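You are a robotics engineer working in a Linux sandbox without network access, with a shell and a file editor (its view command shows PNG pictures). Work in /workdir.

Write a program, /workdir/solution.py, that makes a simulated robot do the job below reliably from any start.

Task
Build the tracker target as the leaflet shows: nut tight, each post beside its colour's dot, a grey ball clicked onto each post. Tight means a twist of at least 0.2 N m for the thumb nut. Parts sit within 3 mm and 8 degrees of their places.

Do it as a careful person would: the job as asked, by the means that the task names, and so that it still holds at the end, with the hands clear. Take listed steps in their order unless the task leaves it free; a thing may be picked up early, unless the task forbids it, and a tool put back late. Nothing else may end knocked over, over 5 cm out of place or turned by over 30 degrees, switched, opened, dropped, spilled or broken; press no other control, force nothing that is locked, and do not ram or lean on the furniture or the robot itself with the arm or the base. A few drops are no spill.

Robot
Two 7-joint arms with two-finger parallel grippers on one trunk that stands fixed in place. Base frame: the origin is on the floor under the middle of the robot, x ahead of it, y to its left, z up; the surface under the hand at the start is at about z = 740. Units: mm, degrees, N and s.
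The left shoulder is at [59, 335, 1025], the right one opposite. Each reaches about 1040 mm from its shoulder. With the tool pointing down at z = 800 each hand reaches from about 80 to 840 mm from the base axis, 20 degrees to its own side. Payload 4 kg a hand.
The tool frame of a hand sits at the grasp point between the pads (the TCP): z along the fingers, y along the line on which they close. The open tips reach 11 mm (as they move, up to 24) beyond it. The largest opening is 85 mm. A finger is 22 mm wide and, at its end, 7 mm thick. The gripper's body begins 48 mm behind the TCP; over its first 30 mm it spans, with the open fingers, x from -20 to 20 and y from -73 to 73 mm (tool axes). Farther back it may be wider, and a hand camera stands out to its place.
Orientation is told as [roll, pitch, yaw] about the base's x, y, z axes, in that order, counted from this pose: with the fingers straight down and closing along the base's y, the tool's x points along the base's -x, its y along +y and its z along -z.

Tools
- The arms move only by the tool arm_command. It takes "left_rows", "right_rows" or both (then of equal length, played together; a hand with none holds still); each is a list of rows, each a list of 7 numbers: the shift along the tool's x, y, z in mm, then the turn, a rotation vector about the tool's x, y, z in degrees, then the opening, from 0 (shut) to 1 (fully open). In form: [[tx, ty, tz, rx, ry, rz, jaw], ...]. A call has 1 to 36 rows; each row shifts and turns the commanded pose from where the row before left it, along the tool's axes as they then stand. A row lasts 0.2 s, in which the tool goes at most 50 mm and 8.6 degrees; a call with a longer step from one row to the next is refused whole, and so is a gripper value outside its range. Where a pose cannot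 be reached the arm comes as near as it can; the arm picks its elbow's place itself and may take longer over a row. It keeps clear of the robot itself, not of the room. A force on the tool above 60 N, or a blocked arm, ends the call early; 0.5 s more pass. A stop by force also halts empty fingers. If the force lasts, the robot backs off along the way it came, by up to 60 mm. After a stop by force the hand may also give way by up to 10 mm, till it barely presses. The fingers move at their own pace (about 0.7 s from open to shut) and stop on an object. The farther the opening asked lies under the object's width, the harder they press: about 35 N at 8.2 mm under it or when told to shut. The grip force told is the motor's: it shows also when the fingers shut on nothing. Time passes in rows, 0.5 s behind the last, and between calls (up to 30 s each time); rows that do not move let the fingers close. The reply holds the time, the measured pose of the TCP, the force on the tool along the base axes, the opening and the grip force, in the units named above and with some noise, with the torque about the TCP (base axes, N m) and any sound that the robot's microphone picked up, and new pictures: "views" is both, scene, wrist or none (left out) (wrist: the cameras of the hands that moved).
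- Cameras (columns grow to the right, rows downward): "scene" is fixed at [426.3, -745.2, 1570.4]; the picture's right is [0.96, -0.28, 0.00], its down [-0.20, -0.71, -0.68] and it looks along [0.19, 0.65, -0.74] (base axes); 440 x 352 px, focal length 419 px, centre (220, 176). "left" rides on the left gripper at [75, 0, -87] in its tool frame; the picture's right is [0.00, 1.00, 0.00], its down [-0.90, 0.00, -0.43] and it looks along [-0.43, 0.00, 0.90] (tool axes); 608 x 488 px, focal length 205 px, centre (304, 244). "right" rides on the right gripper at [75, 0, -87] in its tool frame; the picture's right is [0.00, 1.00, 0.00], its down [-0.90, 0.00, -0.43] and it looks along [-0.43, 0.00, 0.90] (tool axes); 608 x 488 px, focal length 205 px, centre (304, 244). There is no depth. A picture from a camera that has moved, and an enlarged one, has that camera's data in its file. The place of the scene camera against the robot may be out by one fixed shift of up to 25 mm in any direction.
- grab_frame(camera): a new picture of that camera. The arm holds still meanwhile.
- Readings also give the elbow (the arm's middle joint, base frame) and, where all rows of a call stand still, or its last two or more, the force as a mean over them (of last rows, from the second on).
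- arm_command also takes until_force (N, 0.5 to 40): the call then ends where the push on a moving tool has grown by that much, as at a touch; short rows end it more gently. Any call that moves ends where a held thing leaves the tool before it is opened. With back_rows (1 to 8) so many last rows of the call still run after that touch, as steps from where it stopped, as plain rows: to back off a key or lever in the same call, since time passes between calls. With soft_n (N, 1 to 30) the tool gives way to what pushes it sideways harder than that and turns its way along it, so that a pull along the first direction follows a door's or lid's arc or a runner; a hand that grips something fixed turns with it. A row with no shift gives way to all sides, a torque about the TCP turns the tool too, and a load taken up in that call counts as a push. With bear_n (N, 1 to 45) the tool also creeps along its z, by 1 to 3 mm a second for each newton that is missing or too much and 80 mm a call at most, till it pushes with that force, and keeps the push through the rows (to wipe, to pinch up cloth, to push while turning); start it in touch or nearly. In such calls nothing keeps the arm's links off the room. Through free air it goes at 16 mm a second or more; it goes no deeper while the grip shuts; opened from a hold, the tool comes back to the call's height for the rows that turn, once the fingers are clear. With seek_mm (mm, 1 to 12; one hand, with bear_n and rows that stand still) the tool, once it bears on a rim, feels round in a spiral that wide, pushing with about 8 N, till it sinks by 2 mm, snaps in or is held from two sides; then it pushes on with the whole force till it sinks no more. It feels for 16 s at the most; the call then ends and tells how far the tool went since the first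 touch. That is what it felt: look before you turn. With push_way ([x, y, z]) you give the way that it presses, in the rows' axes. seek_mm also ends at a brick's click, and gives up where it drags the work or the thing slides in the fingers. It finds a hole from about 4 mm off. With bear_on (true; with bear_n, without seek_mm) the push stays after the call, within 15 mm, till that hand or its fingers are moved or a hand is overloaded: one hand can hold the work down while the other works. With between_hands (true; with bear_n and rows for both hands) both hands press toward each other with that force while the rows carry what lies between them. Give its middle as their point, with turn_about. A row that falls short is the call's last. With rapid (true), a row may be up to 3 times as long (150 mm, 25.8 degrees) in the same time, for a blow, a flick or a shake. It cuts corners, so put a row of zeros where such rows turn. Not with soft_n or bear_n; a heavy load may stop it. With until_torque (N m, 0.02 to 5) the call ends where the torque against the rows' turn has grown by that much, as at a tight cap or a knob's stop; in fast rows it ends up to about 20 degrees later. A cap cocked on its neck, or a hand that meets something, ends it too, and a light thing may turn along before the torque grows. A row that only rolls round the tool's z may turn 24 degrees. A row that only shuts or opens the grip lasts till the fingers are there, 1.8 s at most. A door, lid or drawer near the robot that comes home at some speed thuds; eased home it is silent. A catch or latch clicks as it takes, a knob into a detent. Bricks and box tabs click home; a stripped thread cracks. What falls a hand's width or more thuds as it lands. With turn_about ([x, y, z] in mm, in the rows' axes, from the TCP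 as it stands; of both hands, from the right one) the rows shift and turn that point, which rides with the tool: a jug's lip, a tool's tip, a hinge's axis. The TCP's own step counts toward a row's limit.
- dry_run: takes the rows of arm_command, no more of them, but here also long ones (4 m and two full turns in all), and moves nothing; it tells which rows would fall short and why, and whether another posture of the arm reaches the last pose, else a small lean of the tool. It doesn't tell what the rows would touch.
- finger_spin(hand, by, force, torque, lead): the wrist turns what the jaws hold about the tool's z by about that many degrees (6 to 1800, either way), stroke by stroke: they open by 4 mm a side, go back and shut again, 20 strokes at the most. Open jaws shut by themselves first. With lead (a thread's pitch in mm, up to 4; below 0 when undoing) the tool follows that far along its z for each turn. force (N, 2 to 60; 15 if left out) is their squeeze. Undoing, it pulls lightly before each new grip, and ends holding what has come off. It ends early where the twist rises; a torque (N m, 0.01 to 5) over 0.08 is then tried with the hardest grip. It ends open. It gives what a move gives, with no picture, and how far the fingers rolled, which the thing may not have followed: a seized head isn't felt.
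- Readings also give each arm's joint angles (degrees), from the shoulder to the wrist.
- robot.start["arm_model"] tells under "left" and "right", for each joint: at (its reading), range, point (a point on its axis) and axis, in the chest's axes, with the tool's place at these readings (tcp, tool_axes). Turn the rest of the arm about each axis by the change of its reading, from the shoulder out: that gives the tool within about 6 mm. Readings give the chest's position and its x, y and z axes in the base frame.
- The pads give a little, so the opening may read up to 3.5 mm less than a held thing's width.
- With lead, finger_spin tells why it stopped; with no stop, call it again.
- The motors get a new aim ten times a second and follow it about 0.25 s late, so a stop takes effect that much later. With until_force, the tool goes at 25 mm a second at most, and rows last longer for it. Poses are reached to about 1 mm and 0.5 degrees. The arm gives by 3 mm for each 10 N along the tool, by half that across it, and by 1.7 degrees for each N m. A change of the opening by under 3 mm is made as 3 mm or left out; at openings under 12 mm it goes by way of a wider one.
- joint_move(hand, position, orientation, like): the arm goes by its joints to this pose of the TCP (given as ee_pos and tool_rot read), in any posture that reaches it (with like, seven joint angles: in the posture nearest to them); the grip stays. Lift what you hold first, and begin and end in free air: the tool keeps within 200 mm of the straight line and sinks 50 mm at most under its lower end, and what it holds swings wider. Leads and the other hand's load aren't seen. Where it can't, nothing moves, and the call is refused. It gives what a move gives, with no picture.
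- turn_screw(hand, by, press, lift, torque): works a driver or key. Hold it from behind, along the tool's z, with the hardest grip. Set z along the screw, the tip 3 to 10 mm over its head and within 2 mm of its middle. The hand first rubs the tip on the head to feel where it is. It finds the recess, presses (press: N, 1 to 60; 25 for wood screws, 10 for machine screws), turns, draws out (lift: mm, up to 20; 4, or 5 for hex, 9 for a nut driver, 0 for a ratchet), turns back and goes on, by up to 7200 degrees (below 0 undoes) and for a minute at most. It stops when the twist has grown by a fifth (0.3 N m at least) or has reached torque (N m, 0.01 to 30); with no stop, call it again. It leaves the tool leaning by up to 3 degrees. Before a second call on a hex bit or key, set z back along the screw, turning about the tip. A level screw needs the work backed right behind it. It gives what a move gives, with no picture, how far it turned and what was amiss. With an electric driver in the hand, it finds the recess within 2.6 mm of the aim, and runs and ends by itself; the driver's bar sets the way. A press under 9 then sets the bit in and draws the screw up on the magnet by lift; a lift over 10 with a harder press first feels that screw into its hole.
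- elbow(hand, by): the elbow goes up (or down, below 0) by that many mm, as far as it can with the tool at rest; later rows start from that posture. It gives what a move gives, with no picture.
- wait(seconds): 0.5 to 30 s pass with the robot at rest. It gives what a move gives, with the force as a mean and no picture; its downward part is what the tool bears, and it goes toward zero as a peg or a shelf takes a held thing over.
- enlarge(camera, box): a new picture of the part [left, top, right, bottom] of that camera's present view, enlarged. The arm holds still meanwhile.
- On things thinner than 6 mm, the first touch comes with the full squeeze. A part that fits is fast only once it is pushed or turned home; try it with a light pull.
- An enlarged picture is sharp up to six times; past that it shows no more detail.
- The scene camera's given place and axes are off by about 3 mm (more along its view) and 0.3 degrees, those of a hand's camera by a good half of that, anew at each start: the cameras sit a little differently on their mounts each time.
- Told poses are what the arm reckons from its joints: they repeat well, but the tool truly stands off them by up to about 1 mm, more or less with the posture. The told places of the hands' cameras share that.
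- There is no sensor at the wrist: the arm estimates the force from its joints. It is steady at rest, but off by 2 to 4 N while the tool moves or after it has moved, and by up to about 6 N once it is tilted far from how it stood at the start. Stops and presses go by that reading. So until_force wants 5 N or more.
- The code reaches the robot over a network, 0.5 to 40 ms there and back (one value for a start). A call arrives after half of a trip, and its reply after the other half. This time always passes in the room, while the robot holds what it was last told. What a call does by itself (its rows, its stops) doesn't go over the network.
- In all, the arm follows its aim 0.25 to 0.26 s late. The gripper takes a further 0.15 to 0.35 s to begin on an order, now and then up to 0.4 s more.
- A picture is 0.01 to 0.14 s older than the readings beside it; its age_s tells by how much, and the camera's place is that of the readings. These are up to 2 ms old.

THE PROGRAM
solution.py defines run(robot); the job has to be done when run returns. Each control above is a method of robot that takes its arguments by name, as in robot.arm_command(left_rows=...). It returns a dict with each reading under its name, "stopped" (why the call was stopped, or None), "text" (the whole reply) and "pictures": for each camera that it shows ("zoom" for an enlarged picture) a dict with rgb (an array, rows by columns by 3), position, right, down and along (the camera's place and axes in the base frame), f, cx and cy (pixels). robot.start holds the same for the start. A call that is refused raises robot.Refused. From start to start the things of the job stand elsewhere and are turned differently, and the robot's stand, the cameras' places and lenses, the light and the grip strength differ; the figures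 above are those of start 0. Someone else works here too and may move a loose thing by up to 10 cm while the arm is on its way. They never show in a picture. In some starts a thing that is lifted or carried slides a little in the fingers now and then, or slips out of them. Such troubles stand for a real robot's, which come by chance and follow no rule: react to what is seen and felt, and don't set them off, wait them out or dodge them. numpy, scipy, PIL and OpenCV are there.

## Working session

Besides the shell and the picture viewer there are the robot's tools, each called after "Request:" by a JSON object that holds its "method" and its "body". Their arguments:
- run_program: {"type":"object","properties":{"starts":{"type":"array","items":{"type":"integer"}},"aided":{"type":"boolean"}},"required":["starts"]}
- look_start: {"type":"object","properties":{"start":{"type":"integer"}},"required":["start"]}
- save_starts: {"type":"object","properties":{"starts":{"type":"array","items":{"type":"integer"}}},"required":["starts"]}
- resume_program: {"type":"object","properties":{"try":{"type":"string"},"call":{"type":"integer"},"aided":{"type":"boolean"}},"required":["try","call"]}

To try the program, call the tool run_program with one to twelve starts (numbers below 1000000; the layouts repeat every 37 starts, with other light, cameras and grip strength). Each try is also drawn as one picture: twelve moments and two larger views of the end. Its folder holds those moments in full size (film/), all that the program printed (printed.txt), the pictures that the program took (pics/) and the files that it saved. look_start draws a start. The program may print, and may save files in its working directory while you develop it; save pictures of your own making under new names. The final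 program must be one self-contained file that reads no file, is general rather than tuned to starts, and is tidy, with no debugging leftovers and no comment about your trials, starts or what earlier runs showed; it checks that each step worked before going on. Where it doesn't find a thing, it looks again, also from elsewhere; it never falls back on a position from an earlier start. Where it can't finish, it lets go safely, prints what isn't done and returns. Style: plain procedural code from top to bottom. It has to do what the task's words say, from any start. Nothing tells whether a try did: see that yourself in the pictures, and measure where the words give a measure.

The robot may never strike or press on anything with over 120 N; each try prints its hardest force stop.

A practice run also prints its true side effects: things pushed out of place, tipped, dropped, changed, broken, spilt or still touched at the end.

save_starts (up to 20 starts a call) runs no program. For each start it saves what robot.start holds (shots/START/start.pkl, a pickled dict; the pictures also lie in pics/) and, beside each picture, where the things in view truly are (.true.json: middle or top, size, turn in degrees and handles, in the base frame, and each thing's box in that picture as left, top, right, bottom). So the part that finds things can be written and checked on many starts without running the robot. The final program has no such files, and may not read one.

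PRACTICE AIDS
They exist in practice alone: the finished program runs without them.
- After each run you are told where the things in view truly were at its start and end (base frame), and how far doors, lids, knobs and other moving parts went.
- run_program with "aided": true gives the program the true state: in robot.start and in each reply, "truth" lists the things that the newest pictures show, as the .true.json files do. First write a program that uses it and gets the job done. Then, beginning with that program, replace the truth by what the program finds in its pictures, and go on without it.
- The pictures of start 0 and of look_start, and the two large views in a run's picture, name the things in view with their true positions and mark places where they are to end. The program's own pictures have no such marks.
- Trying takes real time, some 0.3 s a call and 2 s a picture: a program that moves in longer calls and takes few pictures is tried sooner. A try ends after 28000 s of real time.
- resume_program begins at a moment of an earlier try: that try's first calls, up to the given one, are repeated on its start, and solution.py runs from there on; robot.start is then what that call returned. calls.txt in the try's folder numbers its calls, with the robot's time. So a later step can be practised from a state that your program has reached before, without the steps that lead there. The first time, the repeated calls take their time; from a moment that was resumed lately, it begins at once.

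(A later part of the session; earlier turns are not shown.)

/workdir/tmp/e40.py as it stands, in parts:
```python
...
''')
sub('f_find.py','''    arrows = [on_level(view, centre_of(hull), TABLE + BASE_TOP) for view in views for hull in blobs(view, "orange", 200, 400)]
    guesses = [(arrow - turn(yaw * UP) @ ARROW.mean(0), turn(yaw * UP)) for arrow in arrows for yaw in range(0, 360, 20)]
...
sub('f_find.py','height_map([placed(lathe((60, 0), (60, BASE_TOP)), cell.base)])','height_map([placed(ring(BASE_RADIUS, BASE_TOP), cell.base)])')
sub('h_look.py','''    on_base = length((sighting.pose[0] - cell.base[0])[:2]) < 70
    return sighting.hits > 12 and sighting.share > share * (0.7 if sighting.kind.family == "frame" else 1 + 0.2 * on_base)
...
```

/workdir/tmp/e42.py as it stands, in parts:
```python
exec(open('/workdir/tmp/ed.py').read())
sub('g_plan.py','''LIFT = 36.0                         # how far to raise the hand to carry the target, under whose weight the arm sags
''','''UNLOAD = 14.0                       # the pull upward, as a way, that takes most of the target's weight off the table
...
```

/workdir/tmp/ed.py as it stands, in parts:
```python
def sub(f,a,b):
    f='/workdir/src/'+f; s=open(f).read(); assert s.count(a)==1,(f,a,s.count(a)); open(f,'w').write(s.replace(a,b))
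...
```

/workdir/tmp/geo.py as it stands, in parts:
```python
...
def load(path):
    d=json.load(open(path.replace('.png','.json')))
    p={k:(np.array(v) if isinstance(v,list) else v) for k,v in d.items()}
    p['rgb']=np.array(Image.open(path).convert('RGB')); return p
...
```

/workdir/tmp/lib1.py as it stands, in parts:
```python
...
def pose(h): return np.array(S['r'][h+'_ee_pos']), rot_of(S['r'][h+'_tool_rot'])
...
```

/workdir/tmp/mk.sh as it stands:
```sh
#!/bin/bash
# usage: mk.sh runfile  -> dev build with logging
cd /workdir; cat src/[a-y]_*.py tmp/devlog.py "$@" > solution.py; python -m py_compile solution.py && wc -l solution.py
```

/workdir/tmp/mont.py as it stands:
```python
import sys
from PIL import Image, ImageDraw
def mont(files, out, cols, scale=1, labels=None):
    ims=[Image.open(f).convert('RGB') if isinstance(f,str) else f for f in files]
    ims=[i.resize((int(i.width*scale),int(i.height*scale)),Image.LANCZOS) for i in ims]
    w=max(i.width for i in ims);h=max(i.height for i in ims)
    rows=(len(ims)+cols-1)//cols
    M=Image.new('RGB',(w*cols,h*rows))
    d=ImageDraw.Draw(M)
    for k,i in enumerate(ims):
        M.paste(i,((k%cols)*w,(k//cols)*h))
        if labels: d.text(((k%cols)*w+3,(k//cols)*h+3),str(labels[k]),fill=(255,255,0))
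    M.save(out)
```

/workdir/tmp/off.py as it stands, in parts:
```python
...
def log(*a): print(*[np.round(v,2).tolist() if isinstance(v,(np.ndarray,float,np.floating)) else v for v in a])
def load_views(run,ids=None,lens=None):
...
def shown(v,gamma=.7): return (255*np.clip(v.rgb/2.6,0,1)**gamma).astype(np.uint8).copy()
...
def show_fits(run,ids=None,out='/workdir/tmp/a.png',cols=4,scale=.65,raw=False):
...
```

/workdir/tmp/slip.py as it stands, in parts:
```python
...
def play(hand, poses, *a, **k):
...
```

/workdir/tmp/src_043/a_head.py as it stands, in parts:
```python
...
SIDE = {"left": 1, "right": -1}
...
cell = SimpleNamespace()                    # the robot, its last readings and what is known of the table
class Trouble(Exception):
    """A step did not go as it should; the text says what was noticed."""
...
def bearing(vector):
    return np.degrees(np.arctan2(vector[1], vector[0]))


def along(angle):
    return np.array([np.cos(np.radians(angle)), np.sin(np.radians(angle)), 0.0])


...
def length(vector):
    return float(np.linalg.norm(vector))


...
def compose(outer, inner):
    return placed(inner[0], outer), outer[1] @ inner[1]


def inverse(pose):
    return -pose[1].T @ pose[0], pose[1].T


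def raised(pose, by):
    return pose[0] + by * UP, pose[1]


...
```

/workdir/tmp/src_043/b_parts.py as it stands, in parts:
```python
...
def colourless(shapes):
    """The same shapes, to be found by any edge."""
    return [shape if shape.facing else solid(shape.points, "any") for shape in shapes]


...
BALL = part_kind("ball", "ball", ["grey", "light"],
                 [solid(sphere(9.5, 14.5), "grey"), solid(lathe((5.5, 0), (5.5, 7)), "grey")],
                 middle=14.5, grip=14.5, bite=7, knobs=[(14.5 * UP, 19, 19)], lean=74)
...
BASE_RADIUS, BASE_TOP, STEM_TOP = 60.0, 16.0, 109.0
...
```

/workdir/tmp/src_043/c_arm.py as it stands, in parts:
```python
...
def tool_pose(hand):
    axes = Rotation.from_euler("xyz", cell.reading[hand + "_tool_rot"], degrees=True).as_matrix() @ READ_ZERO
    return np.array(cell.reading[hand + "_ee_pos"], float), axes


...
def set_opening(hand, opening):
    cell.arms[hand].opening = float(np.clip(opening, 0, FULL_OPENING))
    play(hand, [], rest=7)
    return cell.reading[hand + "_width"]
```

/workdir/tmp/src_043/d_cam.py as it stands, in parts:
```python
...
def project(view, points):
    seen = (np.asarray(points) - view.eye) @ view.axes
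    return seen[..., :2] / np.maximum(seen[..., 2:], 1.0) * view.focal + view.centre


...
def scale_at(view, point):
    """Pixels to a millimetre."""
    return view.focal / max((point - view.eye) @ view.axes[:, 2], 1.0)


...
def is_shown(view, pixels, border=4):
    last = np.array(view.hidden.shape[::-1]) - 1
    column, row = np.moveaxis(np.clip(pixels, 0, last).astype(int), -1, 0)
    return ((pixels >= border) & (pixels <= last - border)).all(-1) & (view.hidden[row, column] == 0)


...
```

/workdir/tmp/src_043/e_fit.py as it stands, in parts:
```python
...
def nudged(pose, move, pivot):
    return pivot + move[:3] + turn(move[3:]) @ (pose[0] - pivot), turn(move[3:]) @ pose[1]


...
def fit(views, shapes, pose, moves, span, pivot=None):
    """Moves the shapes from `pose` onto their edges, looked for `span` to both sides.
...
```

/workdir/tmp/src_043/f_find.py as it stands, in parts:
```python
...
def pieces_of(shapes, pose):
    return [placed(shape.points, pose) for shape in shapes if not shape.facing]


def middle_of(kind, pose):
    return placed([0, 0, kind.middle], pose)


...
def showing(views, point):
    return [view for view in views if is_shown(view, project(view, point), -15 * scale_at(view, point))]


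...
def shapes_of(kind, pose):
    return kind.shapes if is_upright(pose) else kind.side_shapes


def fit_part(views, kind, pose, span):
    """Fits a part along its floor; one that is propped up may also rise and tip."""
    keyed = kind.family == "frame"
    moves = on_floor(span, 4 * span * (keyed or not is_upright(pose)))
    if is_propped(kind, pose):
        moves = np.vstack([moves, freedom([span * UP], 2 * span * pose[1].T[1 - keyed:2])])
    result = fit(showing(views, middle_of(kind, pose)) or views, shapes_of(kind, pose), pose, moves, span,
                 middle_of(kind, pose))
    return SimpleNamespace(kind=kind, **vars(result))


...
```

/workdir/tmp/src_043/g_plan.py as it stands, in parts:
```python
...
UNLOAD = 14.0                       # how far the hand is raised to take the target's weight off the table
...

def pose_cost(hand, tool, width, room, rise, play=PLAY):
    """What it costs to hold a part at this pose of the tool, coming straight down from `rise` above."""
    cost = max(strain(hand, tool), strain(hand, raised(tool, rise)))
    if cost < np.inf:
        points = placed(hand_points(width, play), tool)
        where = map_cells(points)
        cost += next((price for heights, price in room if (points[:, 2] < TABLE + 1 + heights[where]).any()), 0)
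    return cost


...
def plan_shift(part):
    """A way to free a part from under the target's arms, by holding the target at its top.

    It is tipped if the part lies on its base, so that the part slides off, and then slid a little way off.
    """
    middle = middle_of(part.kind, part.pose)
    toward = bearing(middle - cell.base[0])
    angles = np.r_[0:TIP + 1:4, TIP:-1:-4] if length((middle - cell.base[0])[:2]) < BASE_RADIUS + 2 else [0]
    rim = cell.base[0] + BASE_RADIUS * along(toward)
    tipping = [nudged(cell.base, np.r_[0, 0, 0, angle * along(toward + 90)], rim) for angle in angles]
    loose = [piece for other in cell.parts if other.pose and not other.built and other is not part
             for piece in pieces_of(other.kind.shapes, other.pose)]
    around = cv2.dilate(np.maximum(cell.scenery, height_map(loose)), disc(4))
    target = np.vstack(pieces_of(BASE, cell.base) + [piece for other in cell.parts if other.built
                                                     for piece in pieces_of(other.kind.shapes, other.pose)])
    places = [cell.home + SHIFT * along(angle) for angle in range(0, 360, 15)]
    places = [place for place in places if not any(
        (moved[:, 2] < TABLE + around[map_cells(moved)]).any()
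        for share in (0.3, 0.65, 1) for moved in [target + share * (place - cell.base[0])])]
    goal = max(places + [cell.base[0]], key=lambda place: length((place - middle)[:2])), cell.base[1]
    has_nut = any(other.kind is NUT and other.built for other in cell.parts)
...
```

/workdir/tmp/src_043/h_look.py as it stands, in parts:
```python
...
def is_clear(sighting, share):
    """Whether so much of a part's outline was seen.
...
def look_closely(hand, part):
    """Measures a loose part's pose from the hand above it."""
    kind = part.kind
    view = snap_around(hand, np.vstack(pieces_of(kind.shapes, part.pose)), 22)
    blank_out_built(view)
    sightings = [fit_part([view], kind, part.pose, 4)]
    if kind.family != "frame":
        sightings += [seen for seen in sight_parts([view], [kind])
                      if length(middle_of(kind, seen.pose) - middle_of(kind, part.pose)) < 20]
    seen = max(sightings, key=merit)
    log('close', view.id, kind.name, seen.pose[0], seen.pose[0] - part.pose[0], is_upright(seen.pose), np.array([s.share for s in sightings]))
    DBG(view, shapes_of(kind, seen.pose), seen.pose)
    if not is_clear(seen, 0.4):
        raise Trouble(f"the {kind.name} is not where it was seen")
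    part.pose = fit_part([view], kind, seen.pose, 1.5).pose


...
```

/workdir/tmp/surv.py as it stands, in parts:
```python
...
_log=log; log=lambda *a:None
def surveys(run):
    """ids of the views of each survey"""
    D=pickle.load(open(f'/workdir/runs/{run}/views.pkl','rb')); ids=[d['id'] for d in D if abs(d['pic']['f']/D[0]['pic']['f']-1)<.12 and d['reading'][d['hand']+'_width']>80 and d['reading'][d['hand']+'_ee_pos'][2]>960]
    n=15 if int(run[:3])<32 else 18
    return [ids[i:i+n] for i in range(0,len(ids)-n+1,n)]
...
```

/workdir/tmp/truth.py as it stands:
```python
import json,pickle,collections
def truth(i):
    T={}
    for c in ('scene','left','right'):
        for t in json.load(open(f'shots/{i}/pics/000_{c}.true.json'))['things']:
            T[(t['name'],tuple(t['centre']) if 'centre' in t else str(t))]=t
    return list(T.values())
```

```bash
cd /workdir; cat > tmp/t.py <<'E'
exec(open('/workdir/tmp/surv.py').read())
ims=[];lab=[]
for run,pt in (('044_start2',(606,0,800)),('044_start3',(520,-150,770)),('044_start8',(634,-10,779)),('044_start11',(490,70,760))):
    ids=surveys(run)[-1]; V=load_views(run,ids); pt=np.array(pt,float)
    V=sorted([v for v in V if is_shown(v,project(v,pt),70)],key=lambda v:-scale_at(v,pt))[:3]
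    for v in V:
        u=project(v,pt); r=125*scale_at(v,pt)/1.0
        ims.append(Image.fromarray(shown(v,.6)).crop([int(x) for x in (*(u-r),*(u+r))]).resize((400,400),Image.LANCZOS)); lab.append(f'{run[4:]} {v.id}')
    for _ in range(3-len(V)): ims.append(Image.new('RGB',(400,400))); lab.append('')
mont(ims,'/workdir/tmp/a.png',3,1,lab)
E
python tmp/t.py
```

```text
(no output)
```

View /workdir/tmp/a.png

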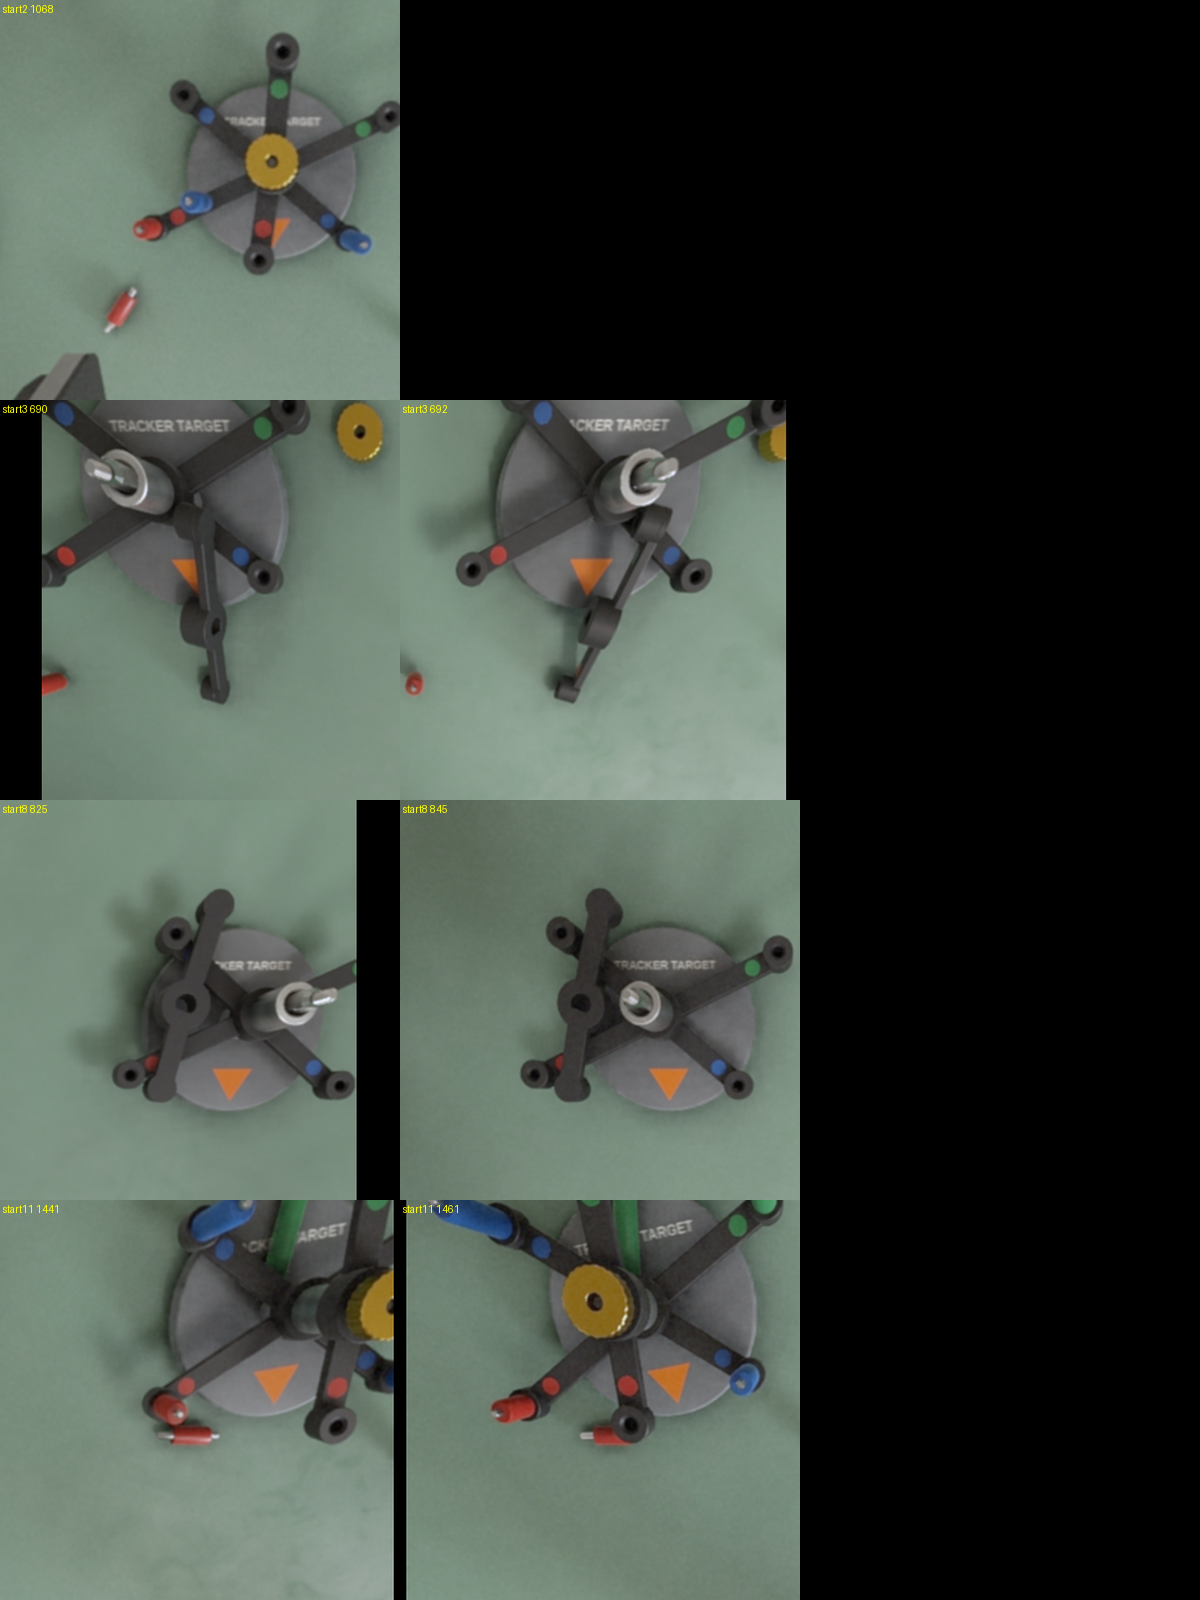

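```bash
cd /workdir; grep -E "^PLAN|^TROUBLE|^SLIP|^survey" runs/044_start11/log.txt | sed -n '/SLIP green/,$p' | sed -e 's/np.True_/U/g' -e 's/np.False_/L/g' -e "s/('ball', [^)]*),\? \?//g" | head -16 | cut -c1-200; echo; grep -E "^PLAN|^TROUBLE|^SLIP|^survey|^close" runs/044_start5/log.txt | tail -42 | head -22 | sed -e 's/np.True_/U/g' -e 's/np.False_/L/g' | cut -c1-170
```

```text
SLIP green post [597.64, 79.31, 856.5] base [544.14, 34.76, 740.0] 330 476
TROUBLE the green post is no longer between the fingers
survey [('green post', [586.0, 255.0, 744.0], U), ('red post', [344.0, 305.0, 740.0], U), ('green post', [548.0, 43.0, 762.0], L), ]
PLAN green post on the star seat left 0.01 -15.0 5.0 green post [586.38, 254.83, 744.0] [578.24, -39.81, 780.0]
PLAN red post on the bar seat left 0.41 0.0 -10.0 red post [344.24, 305.11, 740.0] [492.63, 41.85, 826.0]
SLIP red post [463.64, 119.36, 840.41] base [544.14, 34.76, 740.0] 236 306
TROUBLE the red post is no longer between the fingers
survey [('red post', [466.0, 91.0, 746.0], L), ('green post', [548.0, 43.0, 762.0], L), ]
PLAN red post on the bar shift right 0.41 45.0 0.0 [544.14, 34.76, 740.0] 1
survey [('red post', [467.0, 91.0, 746.0], L), ('green post', [549.0, 44.0, 762.0], L), ]
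PLAN red post on the bar shift right 0.41 45.0 0.0 [543.04, 33.11, 740.0] 1
survey [('red post', [467.0, 92.0, 746.0], L), ('green post', [547.0, 44.0, 762.0], L), ]
PLAN red post on the bar shift right 0.41 45.0 -10.0 [543.04, 33.11, 740.0] 1
survey [('red post', [467.0, 91.0, 746.0], L), ('green post', [632.0, 38.0, 762.0], L), ]
PLAN red post on the bar shift right 0.41 45.0 0.0 [543.04, 33.11, 740.0] 1
survey [('red post', [466.0, 46.0, 746.0], L), ('green post', [546.0, 45.0, 762.0], L), ]

TROUBLE the ball is not where it was seen
survey [('ball', [583.0, -375.0, 754.0], L)]
PLAN ball on the green post on the bar stopover right 1.98 40.18 -35.0 ball [583.2, -375.29, 753.5] [550.0, 120.0, 740.0]
close 1392 ball [585.39, -375.19, 753.5] [2.18, 0.1, 0.0] False [0.35]
TROUBLE the ball is not where it was seen
survey [('ball', [582.0, -373.0, 754.0], L)]
PLAN ball on the green post on the bar stopover right 1.87 27.99 -30.0 ball [581.54, -373.02, 753.5] [510.0, 140.0, 740.0]
close 1438 ball [582.4, -372.03, 753.5] [0.86, 0.99, 0.0] False [0.37]
TROUBLE the ball is not where it was seen
survey [('ball', [581.0, -370.0, 754.0], L)]
PLAN ball on the green post on the bar stopover right 1.75 16.98 -30.0 ball [580.69, -370.47, 753.5] [510.0, 140.0, 740.0]
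close 1484 ball [581.97, -369.79, 753.5] [1.28, 0.68, 0.0] False [0.43]
PLAN ball on the green post on the bar seat right 0.02 45.0 10.0 ball [510.0, 140.0, 740.0] [680.67, -49.91, 901.0]
TROUBLE the ball has left its place
survey [('ball', [515.0, 131.0, 746.0], L)]
PLAN ball on the green post on the bar stopover left 2.95 57.95 -40.0 ball [515.47, 130.63, 745.5] [550.0, 120.0, 740.0]
close 1562 ball [515.25, 130.66, 745.5] [-0.21, 0.03, 0.0] False [0.28]
TROUBLE the ball is not where it was seen
survey [('ball', [516.0, 131.0, 746.0], L)]
PLAN ball on the green post on the bar stopover left 3.05 58.3 -40.0 ball [515.62, 130.67, 745.5] [470.0, 0.0, 740.0]
close 1612 ball [515.01, 130.62, 745.5] [-0.6, -0.05, 0.0] False [0.27]
TROUBLE the ball is not where it was seen
```

```bash
cd /workdir; cat > tmp/t.py <<'E'
exec(open('/workdir/tmp/off.py').read())
show_fits('044_start5',[1392,1438,1484,1562,1612,1658],cols=3,scale=.8)
E
python tmp/t.py;  grep -E "^close" runs/044_start5/log.txt | tail -12 | cut -c1-170
```

```text
close 1325 ball [470.24, -0.13, 740.0] [0.01, -0.01, 0.0] True [0.88, 0.88]
close 1345 ball [583.7, -373.64, 753.5] [1.43, 0.39, 0.0] False [0.4]
close 1392 ball [585.39, -375.19, 753.5] [2.18, 0.1, 0.0] False [0.35]
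close 1438 ball [582.4, -372.03, 753.5] [0.86, 0.99, 0.0] False [0.37]
close 1484 ball [581.97, -369.79, 753.5] [1.28, 0.68, 0.0] False [0.43]
close 1562 ball [515.25, 130.66, 745.5] [-0.21, 0.03, 0.0] False [0.28]
close 1612 ball [515.01, 130.62, 745.5] [-0.6, -0.05, 0.0] False [0.27]
close 1661 ball [515.82, 129.81, 745.5] [0.5, -0.39, 0.0] False [0.26]
close 1721 ball [516.04, 130.57, 745.5] [0.66, -0.11, 0.0] False [0.24]
close 1770 ball [515.2, 130.25, 745.5] [-0.27, -0.38, 0.0] False [0.23]
close 1820 ball [514.65, 130.96, 745.5] [-0.43, 0.72, 0.0] False [0.26]
close 1869 ball [514.5, 131.72, 745.5] [-0.79, 0.98, 0.0] False [0.25]
```

View /workdir/tmp/a.png

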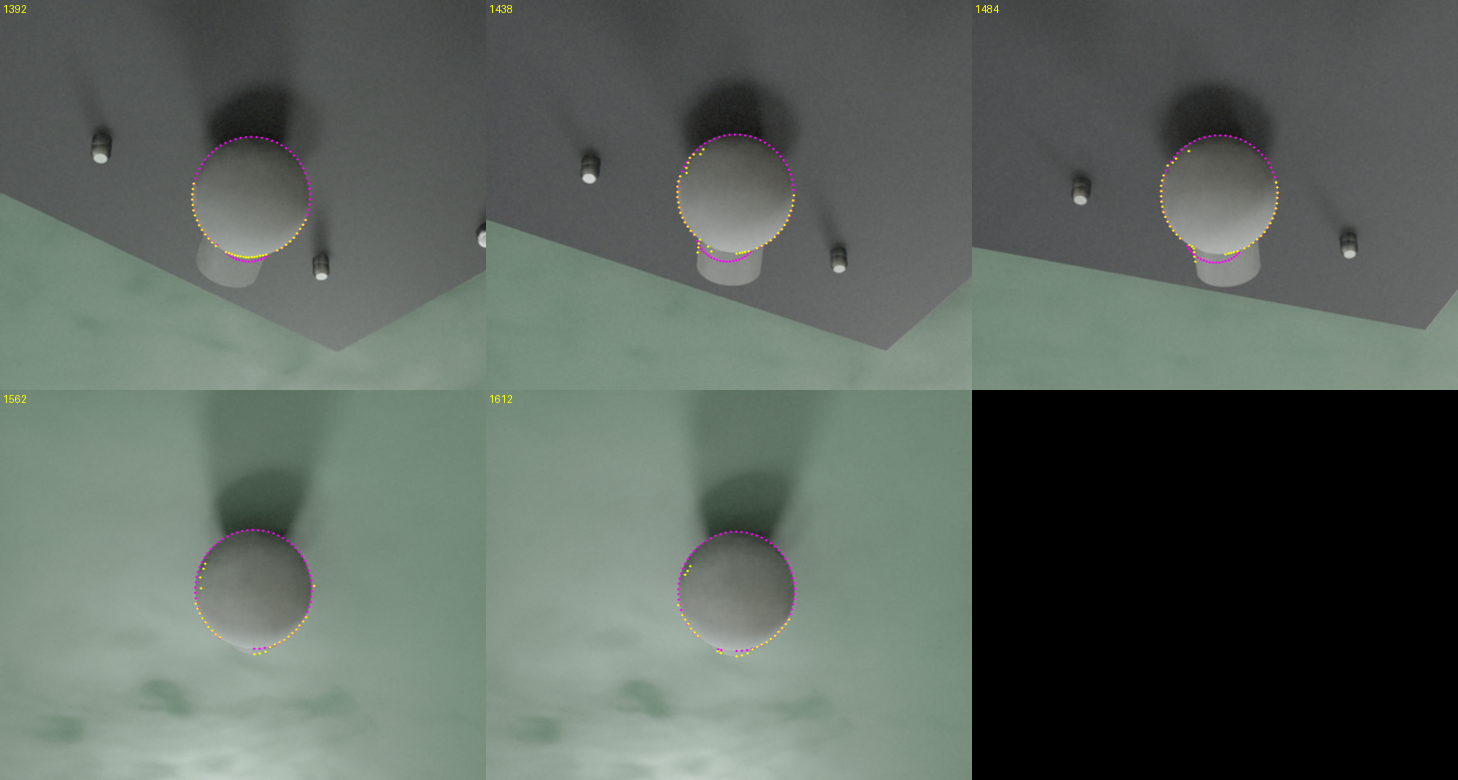

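```bash
cd /workdir; cat > tmp/e43.py <<'E'
exec(open('/workdir/tmp/ed.py').read())
sub('f_find.py','''def fit_part(views, kind, pose, span):
    """Fits a part along its floor; one that is propped up may also rise and tip."""
    keyed = kind.family == "frame"
''','''def fit_part(views, kind, pose, span, by_colour=True):
    """Fits a part along its floor; one that is propped up may also rise and tip."""
    keyed, middle = kind.family == "frame", middle_of(kind, pose)
    shapes = shapes_of(kind, pose) if by_colour else colourless(shapes_of(kind, pose))
''')
sub('f_find.py','''    result = fit(showing(views, middle_of(kind, pose)) or views, shapes_of(kind, pose), pose, moves, span,
                 middle_of(kind, pose))
    return SimpleNamespace(kind=kind, **vars(result))
''','''    return SimpleNamespace(kind=kind, **vars(fit(showing(views, middle) or views, shapes, pose, moves, span, middle)))
''')
sub('h_look.py','''    """Measures a loose part's pose from the hand above it."""''','''    """Measures a loose part's pose from the hand above it; in deep shade, its outline has to do without its colour."""''')
sub('h_look.py','''    if not is_clear(seen, 0.4):
        raise Trouble(f"the {kind.name} is not where it was seen")
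    part.pose = fit_part([view], kind, seen.pose, 1.5).pose
''','''    by_colour = is_clear(seen, 0.4)
    if not by_colour:
        seen = fit_part([view], kind, part.pose, 4, by_colour)
        log('plain', seen.share)
        if not is_clear(seen, 0.5):
            raise Trouble(f"the {kind.name} is not where it was seen")
    part.pose = fit_part([view], kind, seen.pose, 1.5, by_colour).pose
''')
sub('g_plan.py','''    loose = [piece for other in cell.parts if other.pose and not other.built and other is not part
             for piece in pieces_of(other.kind.shapes, other.pose)]
''','''    loose = [piece for other in cell.parts if other.pose and other is not part and not is_on_base(other)
             and not other.built for piece in pieces_of(other.kind.shapes, other.pose)]
''')
sub('g_plan.py','''if length((middle - cell.base[0])[:2]) < BASE_RADIUS + 2 else [0]''','''if is_on_base(part) else [0]''')
sub('g_plan.py','''def pose_cost(''','''def is_on_base(part):
    return length((middle_of(part.kind, part.pose) - cell.base[0])[:2]) < BASE_RADIUS + 2


def pose_cost(''')
E
python tmp/e43.py; cat > tmp/t.py <<'E'
exec(open('/workdir/tmp/surv.py').read())
run='044_start5'; ids=[1345,1392,1438,1484,1562,1612,1661,1721,1770,1820,1869]
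F={f['id']:f for f in pickle.load(open(f'/workdir/runs/{run}/fits.pkl','rb'))}
for v in load_views(run,ids):
    p=F[v.id]['pose']; r=fit_part([v],BALL,p,4,False); e=fit_part([v],BALL,(p[0]+[0,24,0],p[1]),4,False)
    _log(v.id,r.share,middle_of(BALL,r.pose),bearing(r.pose[1][:,2]),'was',middle_of(BALL,p),bearing(p[1][:,2]),'empty',e.share)
E
python tmp/t.py; grep -n "def plan_shift" -A32 src/g_plan.py
```

```text
1345 0.71 [595.61, -366.49, 757.5] 32.63 was [595.66, -366.48, 757.5] 30.92 empty 0.07
1392 0.71 [596.22, -366.42, 757.5] 42.17 was [596.27, -366.48, 757.5] 38.65 empty 0.16
1438 0.63 [595.56, -366.97, 757.5] 19.72 was [595.43, -367.07, 757.5] 20.84 empty 0.05
1484 0.67 [595.63, -366.6, 757.5] 11.89 was [595.55, -366.65, 757.5] 13.03 empty 0.03
1562 0.78 [523.91, 141.67, 749.5] 52.32 was [523.9, 141.6, 749.5] 51.68 empty 0.15
1612 0.78 [523.65, 141.69, 749.5] 51.17 was [523.6, 141.6, 749.5] 51.96 empty 0.14
1661 0.78 [523.52, 141.55, 749.5] 56.67 was [523.49, 141.46, 749.5] 56.66 empty 0.13
1721 0.78 [523.93, 142.05, 749.5] 55.05 was [523.97, 142.03, 749.5] 55.32 empty 0.15
1770 0.78 [523.67, 141.54, 749.5] 54.7 was [523.59, 141.38, 749.5] 52.99 empty 0.13
1820 0.79 [523.54, 141.69, 749.5] 50.97 was [523.61, 141.64, 749.5] 50.03 empty 0.15
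1869 0.76 [523.87, 141.85, 749.5] 51.96 was [523.99, 141.93, 749.5] 47.1 empty 0.12
230:def plan_shift(part):
231-    """A way to free a part from under the target's arms, by holding the target at its top.
232-
233-    It is tipped if the part lies on its base, so that the part slides off, and then slid a little way off.
234-    """
235-    middle = middle_of(part.kind, part.pose)
236-    toward = bearing(middle - cell.base[0])
237-    angles = np.r_[0:TIP + 1:4, TIP:-1:-4] if is_on_base(part) else [0]
238-    rim = cell.base[0] + BASE_RADIUS * along(toward)
239-    tipping = [nudged(cell.base, np.r_[0, 0, 0, angle * along(toward + 90)], rim) for angle in angles]
240-    loose = [piece for other in cell.parts if other.pose and other is not part and not is_on_base(other)
241-             and not other.built for piece in pieces_of(other.kind.shapes, other.pose)]
242-    around = cv2.dilate(np.maximum(cell.scenery, height_map(loose)), disc(4))
243-    target = np.vstack(pieces_of(BASE, cell.base) + [piece for other in cell.parts if other.built
244-                                                     for piece in pieces_of(other.kind.shapes, other.pose)])
245-    places = [cell.home + SHIFT * along(angle) for angle in range(0, 360, 15)]
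246-    places = [place for place in places if not any(
247-        (moved[:, 2] < TABLE + around[map_cells(moved)]).any()
248-        for share in (0.3, 0.65, 1) for moved in [target + share * (place - cell.base[0])])]
249-    goal = max(places + [cell.base[0]], key=lambda place: length((place - middle)[:2])), cell.base[1]
250-    has_nut = any(other.kind is NUT and other.built for other in cell.parts)
251-    point, width = (STEM_TOP - 1.5, NUT.width) if has_nut else (STEM_TOP - 4, 6)
252-    room, best = room_without(None), cheapest([])
253-    for hand, heading, tilt in product(SIDE if is_crowded(part) else [], range(-180, 180, 15), range(-10, 31, 10)):
254-        tool = pinching(placed(point * UP, cell.base), width, 5.5, tool_axes(heading, tilt), tilt)
255-        grip = compose(inverse(cell.base), tool)
256-        cost = max(strain(hand, compose(pose, grip)) for pose in [*tipping, goal])
257-        cost += pose_cost(hand, tool, width, room, HOVER)
258-        if cost < best.cost:
259-            best = SimpleNamespace(cost=cost, hand=hand, grip=grip, goal=goal, aim="shift", width=width,
260-                                   tipping=tipping)
261-    return best
262-
```

```bash
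cd /workdir; cat > tmp/r4.py <<'E'

def run(robot):
    cell.robot, cell.reading = robot, robot.start
    hand = h = 'left'
    cell.arms = {hand: SimpleNamespace(aim=tool_pose(hand), opening=0., lens=np.zeros(3), gains=None, load=None) for hand in SIDE}
    a = cell.arms[h].aim; base = (np.array([574.8, -94.7, 740]), np.eye(3)); grip = compose(inverse(base), a)
    def show(tag):
        r = cell.reading
        print(tag, np.round(tool_pose(h)[0] - cell.arms[h].aim[0], 1), r[h + '_force'], r[h + '_width'], r['stopped'] or '', [l for l in r['text'].split('\n') if not l.startswith(('time', 'left', 'right', 'chest', 'stop'))] or '')
    for toward in (180, 60):
        rim = base[0] + 60 * along(toward)
        path = [compose(nudged(base, np.r_[0, 0, 0, angle * along(toward + 90)], rim), grip) for angle in np.r_[0:41:4]]
        play(h, path, 6, rest=0); show('tip'); robot.enlarge(camera='scene', box=[150, 100, 290, 212])
        play(h, path[::-1], 6); show('back')
        for tag, pose in zip('ud', (raised(a, UNLOAD), a)):
            play(hand, [pose], 3, rest=5); show(tag)
        set_opening(h, 38); show('open'); play(h, [raised(a, 3), a]); set_opening(h, 0)
    set_opening(h, 38); play(h, [raised(a, 80)])
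E
tmp/mk.sh tmp/r4.py
```

```text
1725 solution.py
```

Request:
{"method": "resume_program", "body": {"try": "039_start54", "call": 525}}

```text
start 54: the program ran to its end; ended at 1255 s after 18 calls; force stops 0; side effects: none; picture: runs/045_start54/film.png
truly, at the start (base frame, mm): short spacer middle [713.0, 332.0, 750.0], turned 80.0 degrees; four-armed star middle [763.0, 204.0, 748.0], turned -85.0 degrees; long spacer middle [471.0, -545.0, 755.0], turned 67.0 degrees; two-armed bar middle [399.0, -114.0, 748.0], turned 50.0 degrees; long post middle [587.0, 255.0, 784.0], turned -90.0 degrees; medium post middle [533.0, 205.0, 774.0], turned -90.0 degrees; short post middle [426.0, -18.0, 760.0], turned 178.0 degrees; medium post middle [587.0, 205.0, 774.0], turned -90.0 degrees; long post middle [587.0, 155.0, 784.0], turned -90.0 degrees; short post middle [561.0, 325.0, 760.0], turned -89.0 degrees; thumb nut middle [504.0, -226.0, 747.0], turned 7.0 degrees; marker ball middle [450.0, -314.0, 752.0], turned 61.0 degrees; marker ball middle [548.0, -264.0, 752.0], turned -177.0 degrees; marker ball middle [405.0, -409.0, 752.0], turned -55.0 degrees; marker ball middle [632.0, -193.0, 752.0], turned 134.0 degrees; marker ball middle [628.0, -292.0, 752.0], turned -147.0 degrees
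truly, at the end (base frame, mm): short spacer middle [576.0, -97.0, 766.0], turned 25.0 degrees; four-armed star middle [579.0, -95.0, 784.0], turned -102.0 degrees; long spacer middle [577.0, -96.0, 807.0], turned 86.0 degrees; two-armed bar middle [580.0, -97.0, 830.0], turned -102.0 degrees; long post middle [632.0, -113.0, 866.0], turned -116.0 degrees; medium post middle [634.0, -52.0, 810.0], turned -115.0 degrees; short post middle [528.0, -78.0, 846.0], turned 166.0 degrees; medium post middle [525.0, -137.0, 810.0], turned -104.0 degrees; long post middle [595.0, -176.0, 820.0], turned -136.0 degrees; short post middle [558.0, -12.0, 800.0], turned -132.0 degrees; thumb nut middle [577.0, -96.0, 845.0], turned -23.0 degrees; marker ball middle [528.0, -78.0, 873.0], turned 79.0 degrees; marker ball middle [634.0, -52.0, 847.0], turned -156.0 degrees; marker ball middle [595.0, -176.0, 867.0], turned -42.0 degrees; marker ball middle [632.0, -193.0, 752.0], turned 134.0 degrees; marker ball middle [558.0, -12.0, 827.0], turned -105.0 degrees
tip [ 0.4 -1.5 -1.4] [3.8, -1.4, -1.2] 25.2  
back [-4.8 -8.2  0.9] [-0.5, -7.6, 0.5] 23.9  
u [ -1.5   0.2 -13.2] [0.7, -0.6, -16.0] 23.9  
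d [-0.5 -1.   0.4] [-3.1, 0.7, -4.2] 23.9  
open [-0.5 -1.   0.3] [0.2, -1.1, 0.0] 38.0  
tip [-1.8 -3.3 -1.6] [-1.1, -6.8, -2.6] 23.9  
back [-0.7  0.1 -0.7] [-2.2, 0.2, 1.0] 23.9  
u [ -1.2   0.7 -14. ] [0.7, 0.7, -16.1] 23.9  
d [ 0.5  0.3 -0.5] [-2.1, 2.7, -5.0] 23.9  
open [ 0.4  0.3 -0.6] [-0.2, -1.2, 0.4] 38.0
```

```bash
cd /workdir; ls; cat tmp/final.sh; cat tmp/mk.sh; wc -l src/*; ls runs 2>/dev/null | tail -5
```

```text
__pycache__
pics
runs
shots
solution.py
src
start0
tmp
#!/bin/bash
# builds the final file: src without the log lines
cd /workdir; cat src/[a-y]_*.py | grep -v -E '^\s*(log|DBG)\(' > tmp/final.py; python -m py_compile tmp/final.py && wc -l tmp/final.py
#!/bin/bash
# usage: mk.sh runfile  -> dev build with logging
cd /workdir; cat src/[a-y]_*.py tmp/devlog.py "$@" > solution.py; python -m py_compile solution.py && wc -l solution.py
  101 src/a_head.py
  119 src/b_parts.py
  114 src/c_arm.py
  105 src/d_cam.py
  106 src/e_fit.py
  261 src/f_find.py
  352 src/g_plan.py
  197 src/h_look.py
  318 src/i_work.py
 1673 total
044_start2
044_start3
044_start5
044_start8
045_start54
```

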